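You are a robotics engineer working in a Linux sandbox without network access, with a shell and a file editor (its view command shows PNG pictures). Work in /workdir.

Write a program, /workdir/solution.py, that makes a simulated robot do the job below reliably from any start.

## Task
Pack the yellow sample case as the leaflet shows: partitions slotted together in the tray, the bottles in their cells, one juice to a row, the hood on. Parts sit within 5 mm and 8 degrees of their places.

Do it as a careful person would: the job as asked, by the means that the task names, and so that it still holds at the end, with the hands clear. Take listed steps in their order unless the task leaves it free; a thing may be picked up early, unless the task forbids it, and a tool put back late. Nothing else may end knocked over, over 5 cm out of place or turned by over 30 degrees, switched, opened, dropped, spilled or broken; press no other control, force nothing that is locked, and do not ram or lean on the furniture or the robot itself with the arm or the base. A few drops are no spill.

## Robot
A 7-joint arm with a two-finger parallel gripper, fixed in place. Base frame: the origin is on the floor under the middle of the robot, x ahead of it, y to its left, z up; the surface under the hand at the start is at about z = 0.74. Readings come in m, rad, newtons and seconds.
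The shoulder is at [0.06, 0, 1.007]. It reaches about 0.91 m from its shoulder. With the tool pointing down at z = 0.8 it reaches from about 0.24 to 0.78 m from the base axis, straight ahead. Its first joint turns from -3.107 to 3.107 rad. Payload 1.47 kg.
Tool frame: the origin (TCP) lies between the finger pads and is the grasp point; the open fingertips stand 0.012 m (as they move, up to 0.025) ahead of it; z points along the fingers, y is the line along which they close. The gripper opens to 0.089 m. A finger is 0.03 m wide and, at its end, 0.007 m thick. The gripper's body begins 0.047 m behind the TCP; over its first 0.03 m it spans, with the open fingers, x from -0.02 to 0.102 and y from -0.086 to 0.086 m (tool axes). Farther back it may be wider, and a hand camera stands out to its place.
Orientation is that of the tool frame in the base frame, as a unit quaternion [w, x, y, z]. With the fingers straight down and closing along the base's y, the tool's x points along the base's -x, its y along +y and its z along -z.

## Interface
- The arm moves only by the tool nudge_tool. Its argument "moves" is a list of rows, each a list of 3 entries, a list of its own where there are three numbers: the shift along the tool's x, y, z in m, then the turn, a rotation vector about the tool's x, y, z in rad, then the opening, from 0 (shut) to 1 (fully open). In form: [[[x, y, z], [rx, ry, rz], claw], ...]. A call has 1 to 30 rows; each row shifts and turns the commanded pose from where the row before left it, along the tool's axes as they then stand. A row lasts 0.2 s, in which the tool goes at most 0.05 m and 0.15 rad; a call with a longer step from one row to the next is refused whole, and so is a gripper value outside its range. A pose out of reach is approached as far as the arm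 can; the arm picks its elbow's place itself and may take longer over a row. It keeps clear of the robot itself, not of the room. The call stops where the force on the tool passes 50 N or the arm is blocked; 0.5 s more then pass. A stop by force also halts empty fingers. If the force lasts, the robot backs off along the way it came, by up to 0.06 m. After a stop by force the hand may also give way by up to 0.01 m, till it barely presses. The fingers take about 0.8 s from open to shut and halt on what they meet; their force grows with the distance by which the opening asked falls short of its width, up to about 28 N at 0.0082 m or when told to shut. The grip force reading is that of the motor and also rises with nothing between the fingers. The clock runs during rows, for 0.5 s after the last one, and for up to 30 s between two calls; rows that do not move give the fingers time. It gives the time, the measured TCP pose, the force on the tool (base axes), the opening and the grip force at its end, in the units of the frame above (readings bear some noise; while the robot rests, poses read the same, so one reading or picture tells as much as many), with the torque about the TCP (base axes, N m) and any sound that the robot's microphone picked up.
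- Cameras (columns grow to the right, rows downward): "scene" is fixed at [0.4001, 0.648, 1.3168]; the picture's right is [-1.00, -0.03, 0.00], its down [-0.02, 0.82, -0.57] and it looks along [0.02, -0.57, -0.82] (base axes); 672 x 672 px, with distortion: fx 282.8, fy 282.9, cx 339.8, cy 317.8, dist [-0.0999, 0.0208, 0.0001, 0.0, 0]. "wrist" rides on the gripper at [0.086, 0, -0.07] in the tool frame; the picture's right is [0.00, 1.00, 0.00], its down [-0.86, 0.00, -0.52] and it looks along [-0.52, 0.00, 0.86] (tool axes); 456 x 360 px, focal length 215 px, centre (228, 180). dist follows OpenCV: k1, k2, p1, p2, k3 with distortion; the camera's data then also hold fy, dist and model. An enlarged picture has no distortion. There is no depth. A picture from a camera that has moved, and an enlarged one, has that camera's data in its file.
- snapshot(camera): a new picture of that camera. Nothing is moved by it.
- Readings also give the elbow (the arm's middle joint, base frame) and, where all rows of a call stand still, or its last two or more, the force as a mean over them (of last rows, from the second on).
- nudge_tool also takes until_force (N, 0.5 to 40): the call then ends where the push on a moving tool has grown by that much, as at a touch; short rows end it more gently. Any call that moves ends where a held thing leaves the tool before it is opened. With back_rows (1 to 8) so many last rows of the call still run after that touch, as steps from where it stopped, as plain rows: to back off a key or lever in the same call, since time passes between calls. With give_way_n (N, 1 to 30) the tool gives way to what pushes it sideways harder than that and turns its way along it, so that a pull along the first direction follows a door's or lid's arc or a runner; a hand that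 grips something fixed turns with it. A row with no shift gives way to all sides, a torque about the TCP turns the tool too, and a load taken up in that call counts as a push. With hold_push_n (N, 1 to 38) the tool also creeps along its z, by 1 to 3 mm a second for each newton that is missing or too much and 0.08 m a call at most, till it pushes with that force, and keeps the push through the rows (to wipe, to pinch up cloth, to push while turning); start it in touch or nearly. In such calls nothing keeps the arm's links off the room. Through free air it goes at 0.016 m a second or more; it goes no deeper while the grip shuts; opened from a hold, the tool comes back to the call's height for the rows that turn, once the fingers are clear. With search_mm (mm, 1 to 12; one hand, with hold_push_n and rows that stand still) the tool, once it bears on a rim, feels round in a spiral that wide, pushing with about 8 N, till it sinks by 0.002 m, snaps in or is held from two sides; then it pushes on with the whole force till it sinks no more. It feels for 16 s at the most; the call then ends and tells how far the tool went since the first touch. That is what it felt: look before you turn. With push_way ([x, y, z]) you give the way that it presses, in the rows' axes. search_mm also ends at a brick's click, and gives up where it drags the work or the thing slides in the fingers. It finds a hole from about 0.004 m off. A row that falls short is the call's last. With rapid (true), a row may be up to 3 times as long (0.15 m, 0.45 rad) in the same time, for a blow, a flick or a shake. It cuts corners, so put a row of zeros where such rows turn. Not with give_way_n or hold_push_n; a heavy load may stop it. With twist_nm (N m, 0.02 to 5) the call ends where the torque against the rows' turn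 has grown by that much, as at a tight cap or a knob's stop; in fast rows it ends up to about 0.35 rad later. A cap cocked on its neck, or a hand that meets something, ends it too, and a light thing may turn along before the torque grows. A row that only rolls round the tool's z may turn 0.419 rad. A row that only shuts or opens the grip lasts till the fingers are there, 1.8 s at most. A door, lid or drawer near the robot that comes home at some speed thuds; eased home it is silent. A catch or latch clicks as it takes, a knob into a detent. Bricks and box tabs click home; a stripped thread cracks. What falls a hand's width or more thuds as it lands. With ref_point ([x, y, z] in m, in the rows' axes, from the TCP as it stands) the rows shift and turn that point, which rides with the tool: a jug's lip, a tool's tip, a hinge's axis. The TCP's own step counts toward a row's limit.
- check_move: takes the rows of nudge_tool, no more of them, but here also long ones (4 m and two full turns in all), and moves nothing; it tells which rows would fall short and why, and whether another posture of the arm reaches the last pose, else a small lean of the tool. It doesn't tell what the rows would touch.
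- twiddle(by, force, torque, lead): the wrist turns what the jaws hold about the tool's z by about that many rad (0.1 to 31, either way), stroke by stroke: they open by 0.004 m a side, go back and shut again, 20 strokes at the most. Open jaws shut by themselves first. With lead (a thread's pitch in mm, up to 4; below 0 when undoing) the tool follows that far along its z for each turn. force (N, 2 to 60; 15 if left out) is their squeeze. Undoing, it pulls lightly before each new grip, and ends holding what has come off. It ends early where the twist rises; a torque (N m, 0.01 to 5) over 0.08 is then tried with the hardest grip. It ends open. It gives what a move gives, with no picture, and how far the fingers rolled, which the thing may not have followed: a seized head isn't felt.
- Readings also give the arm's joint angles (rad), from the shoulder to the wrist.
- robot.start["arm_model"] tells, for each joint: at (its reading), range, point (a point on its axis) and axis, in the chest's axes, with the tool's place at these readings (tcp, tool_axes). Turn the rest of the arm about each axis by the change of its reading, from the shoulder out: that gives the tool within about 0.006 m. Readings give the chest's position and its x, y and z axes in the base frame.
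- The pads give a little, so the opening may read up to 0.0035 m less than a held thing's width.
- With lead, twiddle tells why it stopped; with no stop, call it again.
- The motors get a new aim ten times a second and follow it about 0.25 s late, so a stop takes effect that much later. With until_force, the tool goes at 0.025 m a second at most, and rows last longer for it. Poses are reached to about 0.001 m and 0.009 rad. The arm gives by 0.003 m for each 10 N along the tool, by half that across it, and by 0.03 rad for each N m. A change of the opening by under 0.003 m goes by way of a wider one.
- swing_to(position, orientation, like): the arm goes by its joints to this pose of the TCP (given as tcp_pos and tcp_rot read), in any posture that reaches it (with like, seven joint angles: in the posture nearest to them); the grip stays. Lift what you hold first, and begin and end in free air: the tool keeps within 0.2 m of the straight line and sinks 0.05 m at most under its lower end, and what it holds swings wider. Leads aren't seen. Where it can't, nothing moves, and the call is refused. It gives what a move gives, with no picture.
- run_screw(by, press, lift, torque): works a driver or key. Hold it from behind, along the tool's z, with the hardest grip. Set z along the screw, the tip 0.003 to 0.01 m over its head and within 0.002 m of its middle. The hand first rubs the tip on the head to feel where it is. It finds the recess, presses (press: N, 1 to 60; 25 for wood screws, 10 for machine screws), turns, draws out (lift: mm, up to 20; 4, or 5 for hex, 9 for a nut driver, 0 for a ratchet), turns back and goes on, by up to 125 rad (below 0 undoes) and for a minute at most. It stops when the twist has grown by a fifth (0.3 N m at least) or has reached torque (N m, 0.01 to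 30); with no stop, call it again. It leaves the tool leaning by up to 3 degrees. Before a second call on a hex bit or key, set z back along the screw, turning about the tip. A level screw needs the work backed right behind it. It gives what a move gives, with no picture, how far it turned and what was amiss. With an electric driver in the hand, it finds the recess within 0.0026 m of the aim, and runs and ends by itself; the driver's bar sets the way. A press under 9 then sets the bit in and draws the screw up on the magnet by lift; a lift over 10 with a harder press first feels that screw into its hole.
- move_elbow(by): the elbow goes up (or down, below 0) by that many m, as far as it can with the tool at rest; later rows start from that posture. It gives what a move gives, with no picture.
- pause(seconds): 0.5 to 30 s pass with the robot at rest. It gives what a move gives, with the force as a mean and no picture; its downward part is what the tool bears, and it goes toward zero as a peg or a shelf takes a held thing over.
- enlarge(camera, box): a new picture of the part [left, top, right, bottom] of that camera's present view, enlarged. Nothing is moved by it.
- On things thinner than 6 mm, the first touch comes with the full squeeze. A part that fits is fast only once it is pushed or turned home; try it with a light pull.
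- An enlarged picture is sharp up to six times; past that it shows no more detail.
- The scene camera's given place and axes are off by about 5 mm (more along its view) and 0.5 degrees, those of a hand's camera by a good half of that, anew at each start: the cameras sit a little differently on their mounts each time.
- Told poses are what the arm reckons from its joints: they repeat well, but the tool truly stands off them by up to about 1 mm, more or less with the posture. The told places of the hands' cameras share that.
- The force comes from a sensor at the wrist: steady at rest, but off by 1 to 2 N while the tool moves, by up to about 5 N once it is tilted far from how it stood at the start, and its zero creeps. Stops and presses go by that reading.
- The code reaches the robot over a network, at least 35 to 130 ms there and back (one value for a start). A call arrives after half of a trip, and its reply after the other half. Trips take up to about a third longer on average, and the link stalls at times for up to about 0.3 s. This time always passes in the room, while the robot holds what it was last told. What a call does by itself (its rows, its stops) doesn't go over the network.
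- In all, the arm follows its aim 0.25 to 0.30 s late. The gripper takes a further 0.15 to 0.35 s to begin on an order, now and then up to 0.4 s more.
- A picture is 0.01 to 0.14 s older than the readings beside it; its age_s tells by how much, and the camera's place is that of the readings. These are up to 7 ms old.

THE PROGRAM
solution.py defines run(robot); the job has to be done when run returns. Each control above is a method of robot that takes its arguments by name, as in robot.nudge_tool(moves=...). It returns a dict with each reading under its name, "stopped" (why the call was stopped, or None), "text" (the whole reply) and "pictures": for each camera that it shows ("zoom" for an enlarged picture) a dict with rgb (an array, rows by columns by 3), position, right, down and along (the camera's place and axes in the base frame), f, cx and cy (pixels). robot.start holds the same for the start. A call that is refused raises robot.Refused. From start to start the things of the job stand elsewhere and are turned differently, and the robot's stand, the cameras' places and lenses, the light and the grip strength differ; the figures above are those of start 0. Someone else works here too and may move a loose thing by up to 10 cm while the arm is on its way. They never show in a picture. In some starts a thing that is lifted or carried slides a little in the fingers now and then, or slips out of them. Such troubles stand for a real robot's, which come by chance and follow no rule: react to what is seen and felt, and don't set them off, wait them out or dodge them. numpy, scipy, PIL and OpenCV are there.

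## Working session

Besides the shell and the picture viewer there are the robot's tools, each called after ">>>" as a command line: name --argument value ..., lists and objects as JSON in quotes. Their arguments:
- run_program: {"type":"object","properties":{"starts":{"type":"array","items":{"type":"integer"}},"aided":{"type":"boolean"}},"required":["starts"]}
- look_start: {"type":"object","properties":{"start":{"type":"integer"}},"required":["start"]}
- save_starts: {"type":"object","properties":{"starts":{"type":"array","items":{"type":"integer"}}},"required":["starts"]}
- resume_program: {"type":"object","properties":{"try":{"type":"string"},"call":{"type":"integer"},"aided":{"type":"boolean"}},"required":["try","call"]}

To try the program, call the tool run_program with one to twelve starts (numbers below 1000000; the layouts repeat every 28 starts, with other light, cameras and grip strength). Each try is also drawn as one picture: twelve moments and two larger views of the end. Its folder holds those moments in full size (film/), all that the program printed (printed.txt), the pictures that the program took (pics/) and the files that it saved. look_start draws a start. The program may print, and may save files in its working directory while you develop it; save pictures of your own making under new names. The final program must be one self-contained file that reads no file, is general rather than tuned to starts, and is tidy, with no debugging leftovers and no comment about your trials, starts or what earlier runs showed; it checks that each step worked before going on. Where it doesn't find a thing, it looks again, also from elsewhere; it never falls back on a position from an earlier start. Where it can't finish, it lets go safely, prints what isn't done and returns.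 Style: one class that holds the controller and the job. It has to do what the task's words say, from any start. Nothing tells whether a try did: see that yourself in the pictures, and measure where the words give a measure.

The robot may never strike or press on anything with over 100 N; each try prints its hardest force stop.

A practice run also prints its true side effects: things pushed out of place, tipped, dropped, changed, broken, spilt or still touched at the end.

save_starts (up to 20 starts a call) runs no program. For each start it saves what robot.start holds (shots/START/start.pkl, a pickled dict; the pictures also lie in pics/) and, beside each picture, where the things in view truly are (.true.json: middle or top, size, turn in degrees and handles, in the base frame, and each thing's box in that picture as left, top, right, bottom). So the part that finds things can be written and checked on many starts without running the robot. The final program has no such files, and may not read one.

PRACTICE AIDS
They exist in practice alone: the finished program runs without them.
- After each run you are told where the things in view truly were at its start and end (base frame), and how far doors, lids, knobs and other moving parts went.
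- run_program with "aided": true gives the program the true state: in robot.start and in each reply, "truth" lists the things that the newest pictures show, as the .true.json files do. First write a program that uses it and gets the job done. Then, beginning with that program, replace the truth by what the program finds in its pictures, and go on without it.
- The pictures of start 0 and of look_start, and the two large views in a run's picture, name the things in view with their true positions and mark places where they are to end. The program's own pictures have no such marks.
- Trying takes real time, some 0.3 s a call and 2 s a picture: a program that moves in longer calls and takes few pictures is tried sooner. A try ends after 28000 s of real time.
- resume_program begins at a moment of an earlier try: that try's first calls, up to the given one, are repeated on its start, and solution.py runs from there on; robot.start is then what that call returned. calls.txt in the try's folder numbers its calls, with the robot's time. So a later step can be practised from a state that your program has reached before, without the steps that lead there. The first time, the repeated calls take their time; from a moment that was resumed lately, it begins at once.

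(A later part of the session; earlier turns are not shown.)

```bash
cd /workdir && cat mk.sh && wc -l src/*.py && ls runs | tail -5
```

```text
#!/bin/sh
# usage: mk.sh [final | "python list of parts to drop on purpose"]
cd /workdir; cat src/a_*.py src/b_*.py src/c_*.py src/d_*.py src/e_*.py > final.py
if [ "$1" = final ]; then cp final.py solution.py; else cat final.py src/z_debug.py > solution.py; echo "SCENARIO = ${1:-[]}" >> solution.py; fi
python -c "import solution"
  184 src/a_geometry.py
  168 src/b_helpers.py
  233 src/c_arm.py
  467 src/d_eyes.py
  509 src/e_job.py
  103 src/z_debug.py
 1664 total
051_start372
051_start373
051_start374
051_start375
051_start376
```

```bash
cd /workdir && cat src/a_geometry.py src/b_helpers.py
```

```text
"""Pack the sample case: partitions, two rows of bottles, hood.

The parts are found in pictures of the hand camera by fitting models of their shapes. Right before a part
goes in, it is measured in the fingers, in the same picture as the tray. Lengths are in metres unless a
name or a remark says mm; poses are 4 x 4 matrices in the base frame.
"""
from contextlib import ExitStack, contextmanager, suppress
from functools import lru_cache
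from itertools import islice, product
from types import SimpleNamespace as Rec

import cv2
import numpy as np
from scipy.ndimage import gaussian_filter1d
from scipy.spatial import ConvexHull, cKDTree
from scipy.spatial.transform import Rotation

MM = 0.001
DEG = np.pi / 180
UP = np.array([0.0, 0.0, 1.0])
SHOULDER = np.array([0.06, 0.0, 1.007])
TABLE = 0.74
PRESSING = 0.024  # the opening at which the fingertips sit astride a lying bottle
inv = np.linalg.inv
norm = np.linalg.norm


def unit(v):
    return v / norm(v, axis=-1, keepdims=True)


def pose(place=(0, 0, 0), turn=(0, 0, 0)):
    T = np.eye(4)
    T[:3, :3] = Rotation.from_rotvec(turn).as_matrix()
    T[:3, 3] = place
    return T


def turn_of(T):
    return Rotation.from_matrix(T[:3, :3]).as_rotvec()


def apply(T, points):
    return points @ T[:3, :3].T + T[:3, 3]


def heading(T):
    return np.arctan2(T[1, 0], T[0, 0])


def tilt(T):
    return np.arccos(np.clip(T[2, 2], -1, 1))


def slant(tool):
    return np.pi - tilt(tool)


def raised(T, by):
    return pose(by * UP) @ T


def solid(corners, skin):
    """A convex body: its corners, the planes that bound it and points spread over its surface."""
    corners = np.array(corners, float) * MM
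    planes = np.unique(ConvexHull(corners).equations.round(7), axis=0)
    return Rec(corners=corners, planes=planes, skin=np.array(skin, float) * MM)


def box(xs, ys, zs):
    grid = product(*(np.linspace(a, b, int(abs(b - a) / 8) + 2) for a, b in (xs, ys, zs)))
    skin = [p for p in grid if p[0] in xs or p[1] in ys or p[2] in zs]
    return solid(list(product(xs, ys, zs)), skin)


def circle(z, radius, count):
    return [(radius * np.cos(a), radius * np.sin(a), z) for a in np.arange(count) * 2 * np.pi / count]


def cone(z0, r0, z1, r1):
    levels = np.linspace((z0, r0), (z1, r1), int((z1 - z0) / 8) + 2)
    return solid(circle(z0, r0, 24) + circle(z1, r1, 24), [p for z, r in levels for p in circle(z, r, 14)])


def loop(points):
    return list(zip(points, points[1:] + points[:1]))


def rectangle(xs, ys, z):
    return loop([(xs[0], ys[0], z), (xs[1], ys[0], z), (xs[1], ys[1], z), (xs[0], ys[1], z)])


def box_edges(xs, ys, zs):
    posts = [((x, y, zs[0]), (x, y, zs[1])) for x in xs for y in ys]
    return rectangle(xs, ys, zs[0]) + rectangle(xs, ys, zs[1]) + posts


def shape(solids, edges=(), flanks=()):
    """A model: solids, edges that show in a picture, and round flanks (z0, r0, z1, r1); given in mm."""
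    skin = np.vstack([s.skin for s in solids])
    return Rec(solids=solids, skin=skin, middle=(skin.min(0) + skin.max(0)) / 2,
               edges=np.array(edges, float).reshape(-1, 2, 3) * MM, flanks=np.array(flanks, float) * MM)


def card_shape(profile, spans):
    """A partition, 3 mm thick, from its outline (x, z) and the boxes (xs, zs) that fill it."""
    edges = [e for y in (-1.5, 1.5) for e in loop([(x, y, z) for x, z in profile])]
    edges += [((x, -1.5, z), (x, 1.5, z)) for x, z in profile]
    return shape([box(xs, (-1.5, 1.5), zs) for xs, zs in spans], edges)


def mirrored(half):
    return half + [(-x, z) for x, z in reversed(half)]


def tray_shape():
    solids = [box((-79, 79), (-50, 50), (0, 3))]
    edges = box_edges((-78.9, 78.9), (-49.9, 49.9), (0.5, 49.9))
    rim = []
    for s in (1, -1):
        solids += [box((-79, 79), (47 * s, 50 * s), (0, 50)), box((76 * s, 79 * s), (-47, 47), (0, 50))]
        solids += [box((70.5 * s, 76 * s), ys, (0, 50)) for ys in ((-47, -2.2), (2.2, 47))]
        half = [(70.3, -46.6), (70.3, -2.2), (75.8, -2.2), (75.8, 2.2), (70.3, 2.2), (70.3, 46.6)]
        rim += [(x * s, y * s, 49.9) for x, y in half]
    return shape(solids, edges + loop(rim))


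def bottle_shape():
    flanks = [(3, 21, 72.5, 21), (72.5, 21, 93, 11.5), (98.5, 14, 111.7, 14)]
    rings = [(2.5, 20.7), (18, 21), (63.8, 21), (72.5, 21), (111.7, 13.8)]
    return shape([cone(0, 21, 72.5, 21), cone(72.5, 21, 95, 11), cone(95, 14, 112, 14)],
                 [e for z, r in rings for e in loop(circle(z, r, 48))], flanks)


def hood_shape():
    solids = [box((-83.5, 83.5), (-54, 54), (98.5, 101.5)), box((-44, 44), (-3, 3), (101.5, 131))]
    for s in (1, -1):
        solids += [box((-83.5, 83.5), (51 * s, 54 * s), (0, 101.5)), box((80.5 * s, 83.5 * s), (-54, 54), (0, 101.5))]
    handle = rectangle((-44, 44), (-3, 3), 131) + [((x, y, 101.5), (x, y, 131)) for x in (-44, 44) for y in (-3, 3)]
    mouth = rectangle((-80.5, 80.5), (-51, 51), 0.2)
    return shape(solids, box_edges((-83.4, 83.4), (-53.9, 53.9), (0.5, 101.4)) + handle + mouth)


def leaflet_shape():
    """The leaflet leans back from its foot, which runs along y."""
    face = [(134 * t, y, 265 * t) for t in np.linspace(0, 1, 26) for y in np.linspace(-210, 210, 36)]
    return shape([solid([(x, y, z) for x, z in ((0, 0), (134, 265), (193, 0)) for y in (-210, 210)], face)])


def fingertips(opening):
    """How far the fingertips stand ahead of the tool's origin."""
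    return 0.0255 - 0.013 * (opening / 0.089) ** 2


@lru_cache
def hand_shape(opening):
    """Palm, knuckles and fingers in the tool frame, a little larger than they are."""
    gap, tip = opening / MM / 2, fingertips(opening) / MM
    solids = [box((-22, 30), (-60, 60), (-110, -47))]
    for s in (1, -1):
        solids += [box((-16, 16), (gap * s, (gap + 8) * s), (0, tip)),
                   box((-17, 17), (gap * s, (gap + 16) * s), (-30, 0)),
                   box((-20, 20), (gap * s, (gap + 44) * s), (-80, -30))]
    return shape(solids)


# Each model stands on its origin, with x along its length.
TRAY = tray_shape()
BOTTLE = bottle_shape()
LABEL_AND_CAP = np.array([p for z in (20, 30, 40, 50, 60, 101, 106, 110) for p in circle(z, 15 - z / 20, 9)]) * MM
LYING = pose((-56 * MM, 0, 21 * MM), (0, np.pi / 2, 0))  # a bottle on its side, cap along x
LONG = card_shape(
    mirrored([(71.6, 0), (74.6, 3), (74.6, 80), (29, 80), (25.7, 76.5), (25.7, 40), (21.3, 40), (21.3, 76.5), (18, 80)]),
    [((-74.6, 74.6), (0, 40)), ((-74.6, -25.7), (40, 80)), ((-21.3, 21.3), (40, 80)), ((25.7, 74.6), (40, 80))])
SHORT = card_shape(mirrored([(2.2, 40), (2.2, 3.5), (5.5, 0), (45.8, 0), (45.8, 80)]),
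                   [((-45.8, 45.8), (40, 80)), ((-45.8, -2.2), (0, 40)), ((2.2, 45.8), (0, 40))])
FLAT = pose((-40 * MM, 0, 1.5 * MM), (0, 0, np.pi / 2)) @ pose(turn=(np.pi / 2, 0, 0))  # a partition, top along x
HOOD = hood_shape()
TOPPLED = pose((0, 51 * MM, 54 * MM), (np.pi / 2, 0, 0))  # the hood on a long side
HOLDER = shape([box((-40, 40), (-62, 62), (0, 24))], box_edges((-40, 40), (-62, 62), (0.5, 24)))
LEAFLET = leaflet_shape()
HALF_TURNS = np.eye(4), pose(turn=(0, 0, np.pi))
WRIST = shape([box((-48, 48), (-55, 55), (-300, -77)), box((20, 104), (-40, 40), (-110, -47)),
               box((-62, -20), (-28, 28), (-130, -77))])  # with the camera and the gripper's plug


def ray_hits(solids, eye, points, shrink=0.0):
    """Whether the stretch from the eye to each point passes through one of the solids."""
    hit = np.zeros(len(points), bool)
    for body in solids:
        outside = body.planes[:, :3] @ eye + body.planes[:, 3] + shrink
        rate = (points - eye) @ body.planes[:, :3].T + 1e-12
        at = -outside / rate
        hit |= np.where(rate < 0, at, 0).max(1, initial=0) < np.where(rate > 0, at, 1).min(1, initial=1)
    return hit


def gap_to(solids, points):
    """How far the nearest of the points is from the solids, at least; below 0 inside."""
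    return min((points @ s.planes[:, :3].T + s.planes[:, 3]).max(1).min() for s in solids)


def outline(model, eye):
    """The model's edges, with the lines along which its round flanks turn away from the eye."""
    edges = [model.edges]
    for z0, r0, z1, r1 in model.flanks:
        cosine = (r0 + (r1 - r0) * (eye[2] - z0) / (z1 - z0)) / max(norm(eye[:2]), 1e-6)
        if abs(cosine) < 0.95:
            for a in np.arctan2(eye[1], eye[0]) + np.arccos(cosine) * np.array([1, -1]):
                edges.append([[(r * np.cos(a), r * np.sin(a), z) for z, r in ((z0, r0), (z1, r1))]])
    return np.concatenate(edges)


def pixels(view, points):
    """Where points in the camera's frame show in the picture."""
    return view.f * points[..., :2] / np.maximum(points[..., 2:], 1e-3) + view.centre


def sample(image, at):
    at = np.ascontiguousarray(at, np.float32)
    return cv2.remap(image, at, None, cv2.INTER_LINEAR, borderMode=cv2.BORDER_CONSTANT)


def shadow(view, model, T, margin=1):
    """The pixels that a model covers at a pose."""
    mask = np.zeros(view.rgb.shape[:2], np.uint8)
    for body in model.solids:
        corners = pixels(view, apply(inv(view.camera) @ T, body.corners))
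        cv2.fillConvexPoly(mask, cv2.convexHull(np.clip(corners, -2e4, 2e4).round().astype(np.int32)), 1)
    return cv2.dilate(mask, np.ones((2 * margin + 1,) * 2)) > 0


def colour_classes(rgb):
    """How surely each pixel of a white-balanced picture is of each colour of the job, from 0 to 1."""
    hue, sat, value = cv2.split(cv2.cvtColor(rgb / 255, cv2.COLOR_RGB2HSV))

    def over(x, edge, width):
        return np.clip((x - edge) / width + 0.5, 0, 1)

    lit = over(value, 0.09, 0.06)
    warm = over(hue, 8, 6) * over(-hue, -37, 3)
    return {'yellow': lit * over(hue, 36.5, 3) * over(-hue, -62, 6) * over(sat, 0.42, 0.1),
            'green': lit * over(hue, 68, 10) * over(-hue, -150, 10) * over(sat, 0.28, 0.1),
            'orange': lit * warm * np.maximum(over(-hue, -26.5, 3) * over(sat, 0.45, 0.1), over(sat, 0.76, 0.1)),
            'brown': lit * warm * over(hue, 25.5, 3) * over(sat, 0.31, 0.08) * over(-sat, -0.82, 0.1)}


def climb(score, guesses, spread, random, brood, rounds=4):
    """Random search: keep the best guesses and try ever closer round them. Gives the best and its score."""
    for _ in range(rounds):
        best = guesses[np.argsort(-score(guesses))[:30]]
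        spread = spread * 0.45
        guesses = np.vstack([best, best[random.integers(len(best), size=brood)]
                             + spread * random.normal(size=(brood, len(spread)))])
    scores = score(guesses)
    return guesses[scores.argmax()], scores.max()


def best_of(rated):
    """The best of some pairs of a score and a pose."""
    return max(rated, key=lambda pair: pair[0])


def freedom(x=0.0, y=0.0, z=0.0, rx=0.0, ry=0.0, rz=0.0):
    """How uncertain a pose is along and about its axes; given in mm and degrees."""
    return np.r_[np.array([x, y, z]) * MM, np.array([rx, ry, rz]) * DEG]


def hand(place, yaw, lean=0.0):
    """A downward tool pose with the camera on the side `yaw`; the fingers point out that way by `lean`."""
    return pose(place, (0, 0, yaw)) @ pose(turn=(np.pi, 0, 0)) @ pose(turn=(0, lean, 0))


def hold(pad, lean, width, depth=12, cost=0.0, yaw=0):
    """A way to grip: the tool's pose in the part's frame, with the pads bearing at `pad`; given in mm and degrees."""
    T = hand(np.array(pad) * MM, yaw * DEG, lean * DEG) @ pose((0, 0, -depth * MM))
    return Rec(T=T, width=width * MM, cost=cost)


def edge_hold(x, side):
    """A lying partition between the very fingertips, by its top and bottom edge."""
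    T = pose((x * MM, 0, 40 * MM), (side * np.pi / 2, 0, 0)) @ pose((0, 0, -fingertips(0.088)))
    return Rec(T=T, width=80 * MM, cost=abs(x) / 200)


def press(place, turn, rolled, lean=0):
    """The tool's pose with its fingertips on top of a lying part; given in mm and degrees."""
    return (pose(np.array(place) * MM, np.array(turn) * DEG) @ pose(turn=(0, 0, rolled * DEG))
            @ pose(turn=(0, lean * DEG, 0)) @ pose((0.014 * np.sign(lean), 0, -fingertips(PRESSING))))


def turned_about(point, turn):
    """A turn about a point; given in mm and degrees."""
    point = np.array(point) * MM
    return pose(point, np.array(turn) * DEG) @ pose(-point)


@contextmanager
def supposed(part, T):
    """Plan as if a part were at another pose."""
    before, part.T = part.T, T
    try:
        yield
    finally:
        part.T = before


def levelled(T):
    """The pose, with an axis that is nearly plumb made quite plumb."""
    axis = T[:3, abs(T[2, :3]).argmax()]
    turn = np.cross(axis, UP) * np.sign(axis[2])
    return pose(T[:3, 3], turn) @ pose(-T[:3, 3]) @ T if norm(turn) < 4 * DEG else T


def bearing(place):
    return np.arctan2(place[1] - SHOULDER[1], place[0] - SHOULDER[0])


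def wrist_of(T):
    """Where the wrist is for a tool pose, from the shoulder."""
    return T[:3, 3] - 0.247 * T[:3, 2] - SHOULDER


def stretch(T):
    """How far upper arm and forearm have to span for a tool pose; they can span 0.649."""
    wrist = wrist_of(T)
    along = wrist @ T[:3, 2]
    return np.hypot(norm(wrist - along * T[:3, 2]) - 0.076, along)


def polar(T):
    """A tool pose as radius, bearing, height, slant to the left and inward, and roll: 0 with the camera outside."""
    turn = bearing(T[:3, 3])
    R = pose(turn=(0, 0, -turn)) @ T @ pose(turn=(np.pi, 0, 0))
    slant = np.cross(UP, R[:3, 2]) / np.sinc(tilt(R) / np.pi)
    return np.r_[norm(T[:2, 3] - SHOULDER[:2]), turn, T[2, 3], slant[:2], heading(pose(turn=-slant) @ R)]


def from_polar(radius, turn, height, left=0.0, inward=0.0, rolled=0.0):
    return (pose(SHOULDER * [1, 1, 0], (0, 0, turn)) @ pose((radius, 0, height), (left, inward, 0))
            @ hand((0, 0, 0), rolled))


def roll(T):
    return polar(T)[5]


def between(A, B, step):
    """Poses on the straight way from A to B, close enough to each other for one row."""
    shift, turn = B[:3, 3] - A[:3, 3], turn_of(B @ inv(A))
    count = int(max(norm(shift) / step, norm(turn) / min(0.12, 6 * step + 0.03)) + 0.999) or 1
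    return [pose(A[:3, 3] + t * shift, t * turn) @ pose(-A[:3, 3]) @ A for t in np.arange(1, count + 1) / count]
```

```bash
cd /workdir && cat src/c_arm.py
```

```text
class CasePacker:
    """Controller and job. A step that goes wrong raises RuntimeError; the job then looks afresh and goes on."""

    MOUNT = pose((0.0862, 0, -0.0704), (0, -31.1 * DEG, 0)) @ pose(turn=(0, 0, np.pi / 2))  # camera on the tool
    PAD = 12 * MM  # from the tool's origin to where the pads bear
    CARRY = 1.01  # tool height at which a held part passes over everything of the job
    ARC = (-0.4, 1.6)  # the bearings from the shoulder between which the table is searched
    SQUEEZE = 2.2 * MM  # by how much the fingers shut past the edges of a lying partition
    SKIM = 1.2 * MM  # how far the fingertips back off from the table before that
    PATIENCE = 14  # how many steps may go wrong before the job is given up
    SPAN = 0.641  # the most that the arm is asked to stretch
    FAST, GENTLE, CREEP = 0.035, 0.012, 0.0015  # way per row: in free air, among things, into a fit

    def __init__(self, robot):
        self.robot = robot
        self.random = np.random.default_rng(0)
        self.mount = self.MOUNT.copy()
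        self.gain = np.ones(3, np.float32)
        self.table_tone = None
        self.table = np.eye(4)  # on its front edge, with x across the table
        self.leaflet = Rec(shape=LEAFLET, T=None)
        self.overview = []
        self.mishaps = 0  # in a row
        self.claw = 1.0
        self.held = self.grip = self.grip_width = self.empty_width = None
        self.take_readings(robot.start)

        def part(name, model, tint, **more):
            return Rec(**{'name': name, 'shape': model, 'tint': tint, 'colour': tint, 'marks': model.skin, 'T': None,
                          'measured': False, 'packed': False, 'racked': False, 'rests': [], 'makeshifts': [],
                          'edge_holds': [], 'presses': [], 'tips': [], **more})

        def card(name, model, slot, pads, seat, gates):
            end = model.skin[:, 0].max() / MM - 14
            rim = [(x * end, 0, z) for x, z in product((-1, 0, 1), (14, 40, 66)) if (x, z) != (0, 40)]
            return part(name, model, 'brown', racked=True, slot=pose((0, slot * MM, 6 * MM)), seat=seat, gates=gates,
                        holds=[hold((x, 0, 64), lean, 3, cost=abs(x - pads[0]) / 100)
                               for x in pads for lean in range(-16, 17, 2)],
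                        makeshifts=[hold(pad, lean, 3) for pad in rim for lean in range(0, 360, 20)],
                        edge_holds=[edge_hold(x, side) for x in np.linspace(-end, end, 5) for side in (1, -1)],
                        presses=[press((x * end, 1.5, 40), (90, 0, 0), rolled, lean)
                                 for lean, x, rolled in product((0, 25), (0, -0.6, 0.6), range(0, 360, 45))],
                        tips=[Rec(angle=angle, axis=0, play=0.13 * np.sin(angle * DEG)) for angle in (12, 25)],
                        flips=[turned_about((0, 0, 40), (0, angle, 0)) for angle in (0, 90, 180, 270)],
                        free=freedom(4, 0.6, 4, 0.3, 3, 0.3))

        def bottle(name, colour, x, y):
            return part(name, BOTTLE, 'any', colour=colour, marks=LABEL_AND_CAP, rests=[np.eye(4), LYING],
                        seat=pose((x * MM, y * MM, 3 * MM)), gates=(0.080, 0.047),
                        holds=[hold((0, 0, 103), lean, 28) for lean in range(-15, 46, 3)],
                        makeshifts=[hold((0, 0, z), lean, 42, 16, abs(z - 56) / 150)
                                    for z in (25, 56) for lean in range(-180, 180, 15)],
                        presses=[press((17, 0, z), (0, -90, 0), rolled) for z in (45, 20, 58) for rolled in (0, 180)],
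                        flips=[turned_about((0, 0, 56), (0, angle, 0)) for angle in (0, 180)],
                        free=freedom(3, 0.7, 4, 1.5, 3))

        # tint: the colour along its edges; colour: the one by which it is searched, which shows at its marks;
        # rests: how it may be on the table; seat: its pose in the tray; gates: heights over the seat at which its
        # foot passes a rim; holds: grips with which it can go in; makeshifts, edge_holds: other grips;
        # presses: where to drag it by when it lies; free: how it can slide in the fingers.
        self.tray = part('tray', TRAY, 'yellow')
        self.holder = part('holder', HOLDER, 'brown', home=None)
        self.cards = [card('long partition', LONG, 48, (4, -18, 45), pose((0, 0, 3 * MM)), (0.047,))] + [
            card(f'short partition {n}', SHORT, slot, (-24, 24), pose((x * MM, 0, 3 * MM), (0, 0, np.pi / 2)),
                 (0.080, 0.047)) for n, slot, x in ((1, 0, 23.5), (2, -48, -23.5))]
        self.bottles = [bottle(f'{juice} bottle {n}', colour, 47.6 * (n - 2), y) for juice, colour, y
                        in (('orange', 'orange', 24.25), ('apple', 'green', -24.25)) for n in (1, 2, 3)]
        self.hood = part(
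            'hood', HOOD, 'yellow', rests=[np.eye(4), TOPPLED], seat=pose((0, 0, 18.5 * MM)), gates=(0.065, 0.0315),
            holds=[hold((0, 0, z), lean, 6, cost=(z - 118) / 20) for z in (118, 123) for lean in range(-16, 17, 2)],
            makeshifts=[hold((0, 0, 121), lean, 6) for lean in range(-60, 61, 15)]
            + [hold((x, y, 8), lean, 3, yaw=90) for x, y in product((-82, 82), (-15, 0, 15))
               for lean in range(135, 226, 15)],
            presses=[press((x, 54 * side, 50), (90 * side, 0, 0), rolled)
                     for x, side, rolled in product((0, -40, 40), (1, -1), range(0, 360, 90))],
            tips=[Rec(angle=angle, axis=123, play=0.03 * np.sin(angle * DEG)) for angle in (20, 28)],
            flips=[turned_about((0, 0, 51), (angle, 0, 0)) for angle in (0, 90, 180, 270)],
            free=freedom(3, 0.6, 4, 0.5, 3, 0.5))
        self.steps = self.cards + self.bottles + [self.hood]

    def known(self):
        """The things whose places are known; what is held or packed goes with the hand or the tray."""
        for part in self.steps:
            if part.packed and self.tray.T is not None:
                part.T = self.tray.T @ part.seat
        return [p for p in [self.tray, self.holder] + self.steps if p.T is not None]

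    def pile(self):
        """By how much the things on the table reach higher than the packed case would."""
        tops = [apply(p.T, p.shape.skin)[:, 2].max() for p in self.known() if p is not self.held]
        return max(max(tops, default=0) - TABLE - 0.15, 0)

    # ---------------------------------------------------------------- moving

    def take_readings(self, reply):
        w, x, y, z = reply['tcp_rot']
        self.tool = pose(reply['tcp_pos'], Rotation.from_quat([x, y, z, w]).as_rotvec())
        self.width = max(reply['grip_width'], 0.0)
        self.force = np.array(reply['ft_force'])
        if self.held:
            self.held.T = self.tool @ self.grip

    def rows(self, path):
        steps = [inv(A) @ B for A, B in zip([self.tool] + path, path)]
        return [[D[:3, 3].round(6).tolist(), turn_of(D).round(6).tolist(), self.claw] for D in steps]

    def send(self, path, **limits):
        """One call to the arm. Tells whether it ran to its end."""
        reply = self.robot.nudge_tool(moves=self.rows(path), **limits)
        self.take_readings(reply)
        if self.held and (self.width < self.empty_width or 'left the tool' in (reply['stopped'] or '')):
            part, self.held = self.held, None
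            part.T = None
            self.set_opening(self.width + 0.02)
            raise RuntimeError(f'the {part.name} slipped out of the fingers')
        return not reply['stopped']

    def follow(self, path, slack=1, **limits):
        """Take the tool through the poses. Tells whether it got through without being stopped."""
        path = [P for A, B in zip([self.tool] + path, path) for P in between(A, B, 0.04)]
        for first in range(0, len(path), 30):
            chunk = path[first:first + 30]
            if not self.send(chunk, **limits):
                return False
            miss = inv(self.tool) @ chunk[-1]
            if norm(miss[:3, 3]) > 4 * MM * (1 + slack) or norm(turn_of(miss)) > 0.03 * slack:
                raise RuntimeError('the arm fell short of a pose')
        return True

    def in_reach(self, T):
        """The pose, slanted outward about the held part's foot if the arm can't reach it as it is."""
        pivot = (T @ self.grip if self.held else T)[:3, 3]
        nudge = pose(pivot, 0.004 * unit(np.cross(pivot - SHOULDER, UP))) @ pose(-pivot)
        for _ in range(250):
            if stretch(T) <= self.SPAN:
                break
            T = nudge @ T
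        return T

    def feel(self, T, step, force):
        """Go straight toward a pose until the push grows by that force. Tells whether the tool got there."""
        return self.follow([self.in_reach(P) for P in between(self.tool, T, step)], until_force=force)

    def line(self, T, step=FAST):
        if not self.follow([self.in_reach(P) for P in between(self.tool, T, step)]):
            raise RuntimeError('the arm met something on its way')

    def rise(self):
        """Get up over everything; empty fingers first draw back from what they were round."""
        if not self.held and self.tool[2, 3] < TABLE + 0.16:
            self.line(self.tool @ pose((0, 0, -0.05)), self.GENTLE)
        way_up = self.CARRY + self.pile() - self.tool[2, 3]
        if way_up > 0.01:
            self.line(raised(self.tool, way_up), self.GENTLE if self.held else self.FAST)

    def route(self, T):
        """The way round the robot to over a pose; it draws in to pass before the leaflet."""
        start, end = polar(self.tool), polar(T)
        corners = np.array([start, start, end, end])
        corners[1:, 2] = np.maximum(corners[1:, 2], self.CARRY + self.pile())
        if abs(end[1] - start[1]) > 0.2:
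            corners[1:3, 0] = np.minimum(corners[1:3, 0], 0.58)
        path = []
        for a, b in zip(corners, corners[1:]):
            d = b - a
            count = int(max(norm(d[:3] * [1, a[0], 1]) / self.FAST, (abs(d[5] + d[1]) + norm(d[3:5])) / 0.11) + 0.99)
            path += [self.in_reach(self.cleared(from_polar(*(a + d * (k + 1) / count)))) for k in range(count)]
        return path

    def cleared(self, T):
        """The pose, raised if the held part would hang down among the things on the table."""
        if not self.held:
            return T
        return raised(T, max(TABLE + 0.135 - apply(T @ self.grip, self.held.shape.skin)[:, 2].min(), 0))

    def travel(self, T):
        self.rise()
        if not self.follow(self.route(T), slack=4):
            raise RuntimeError('the arm met something on its way')

    def joints_allow(self, T):
        """Whether the joints and the robot's own body let the tool get to a pose; in doubt only if it is slanted."""
        if slant(T) < 25 * DEG:
            return True
        path = self.route(T @ pose((0, 0, -0.06)))[::-4][::-1] + [T @ pose((0, 0, -0.06)), T]
        return 'every row is in reach' in self.robot.check_move(moves=self.rows(path))['text']

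    def straighten_arm(self):
        """Bring the arm into its plain posture, high up and with the elbow on top."""
        self.rise()
        radius, turn, _, *angles = polar(self.tool)
        with suppress(RuntimeError):
            self.line(from_polar(min(radius, 0.45), turn, 1.12, *angles))
        T = from_polar(0.42, turn, 1.13)
        x, y, z, w = Rotation.from_matrix(T[:3, :3]).as_quat().tolist()
        with suppress(self.robot.Refused):
            self.take_readings(self.robot.swing_to(position=T[:3, 3].tolist(), orientation=[w, x, y, z],
                                                   like=[turn, -0.2, 0, 1.8, 0, 1.55, 0]))

    def go(self, T):
        """Get to a pose: straight if it is near, else over the top of everything."""
        D = inv(self.tool) @ T
        if norm(T[:2, 3] - self.tool[:2, 3]) > 0.07 or norm(turn_of(D)) > 0.3:
            self.travel(T)
        self.line(T)

    def rest(self):
        """Let the arm settle. Gives the upward force on the tool."""
        self.send([self.tool] * 2)
        return self.force[2]

    def set_opening(self, width):
        self.claw = float(np.clip(width / 0.089, 0, 1))
        self.send([self.tool])

    def grasp(self, part, grip, width, askew):
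        """Shut the fingers on a part that will then sit at `grip` in the tool's frame. Until it is lifted,
        it may stand askew between them by that angle."""
        edgewise = width > 0.05  # card buckles unless it is held lightly
        self.set_opening(width - self.SQUEEZE if edgewise else 0)
        self.rest()
        self.empty_width = width - 0.6 * self.SQUEEZE if edgewise else 0.45 * width
        if not self.empty_width + 0.4 * MM < self.width < width + 3 * MM + 0.035 * np.sin(askew):
            self.set_opening(self.width + 0.025)
            raise RuntimeError(f'the fingers missed the {part.name}')
        self.held, self.grip, self.grip_width = part, grip, width
        part.T = self.tool @ grip

    def release(self, play=0.010):
        self.held = None
        self.set_opening(self.width + play)
```

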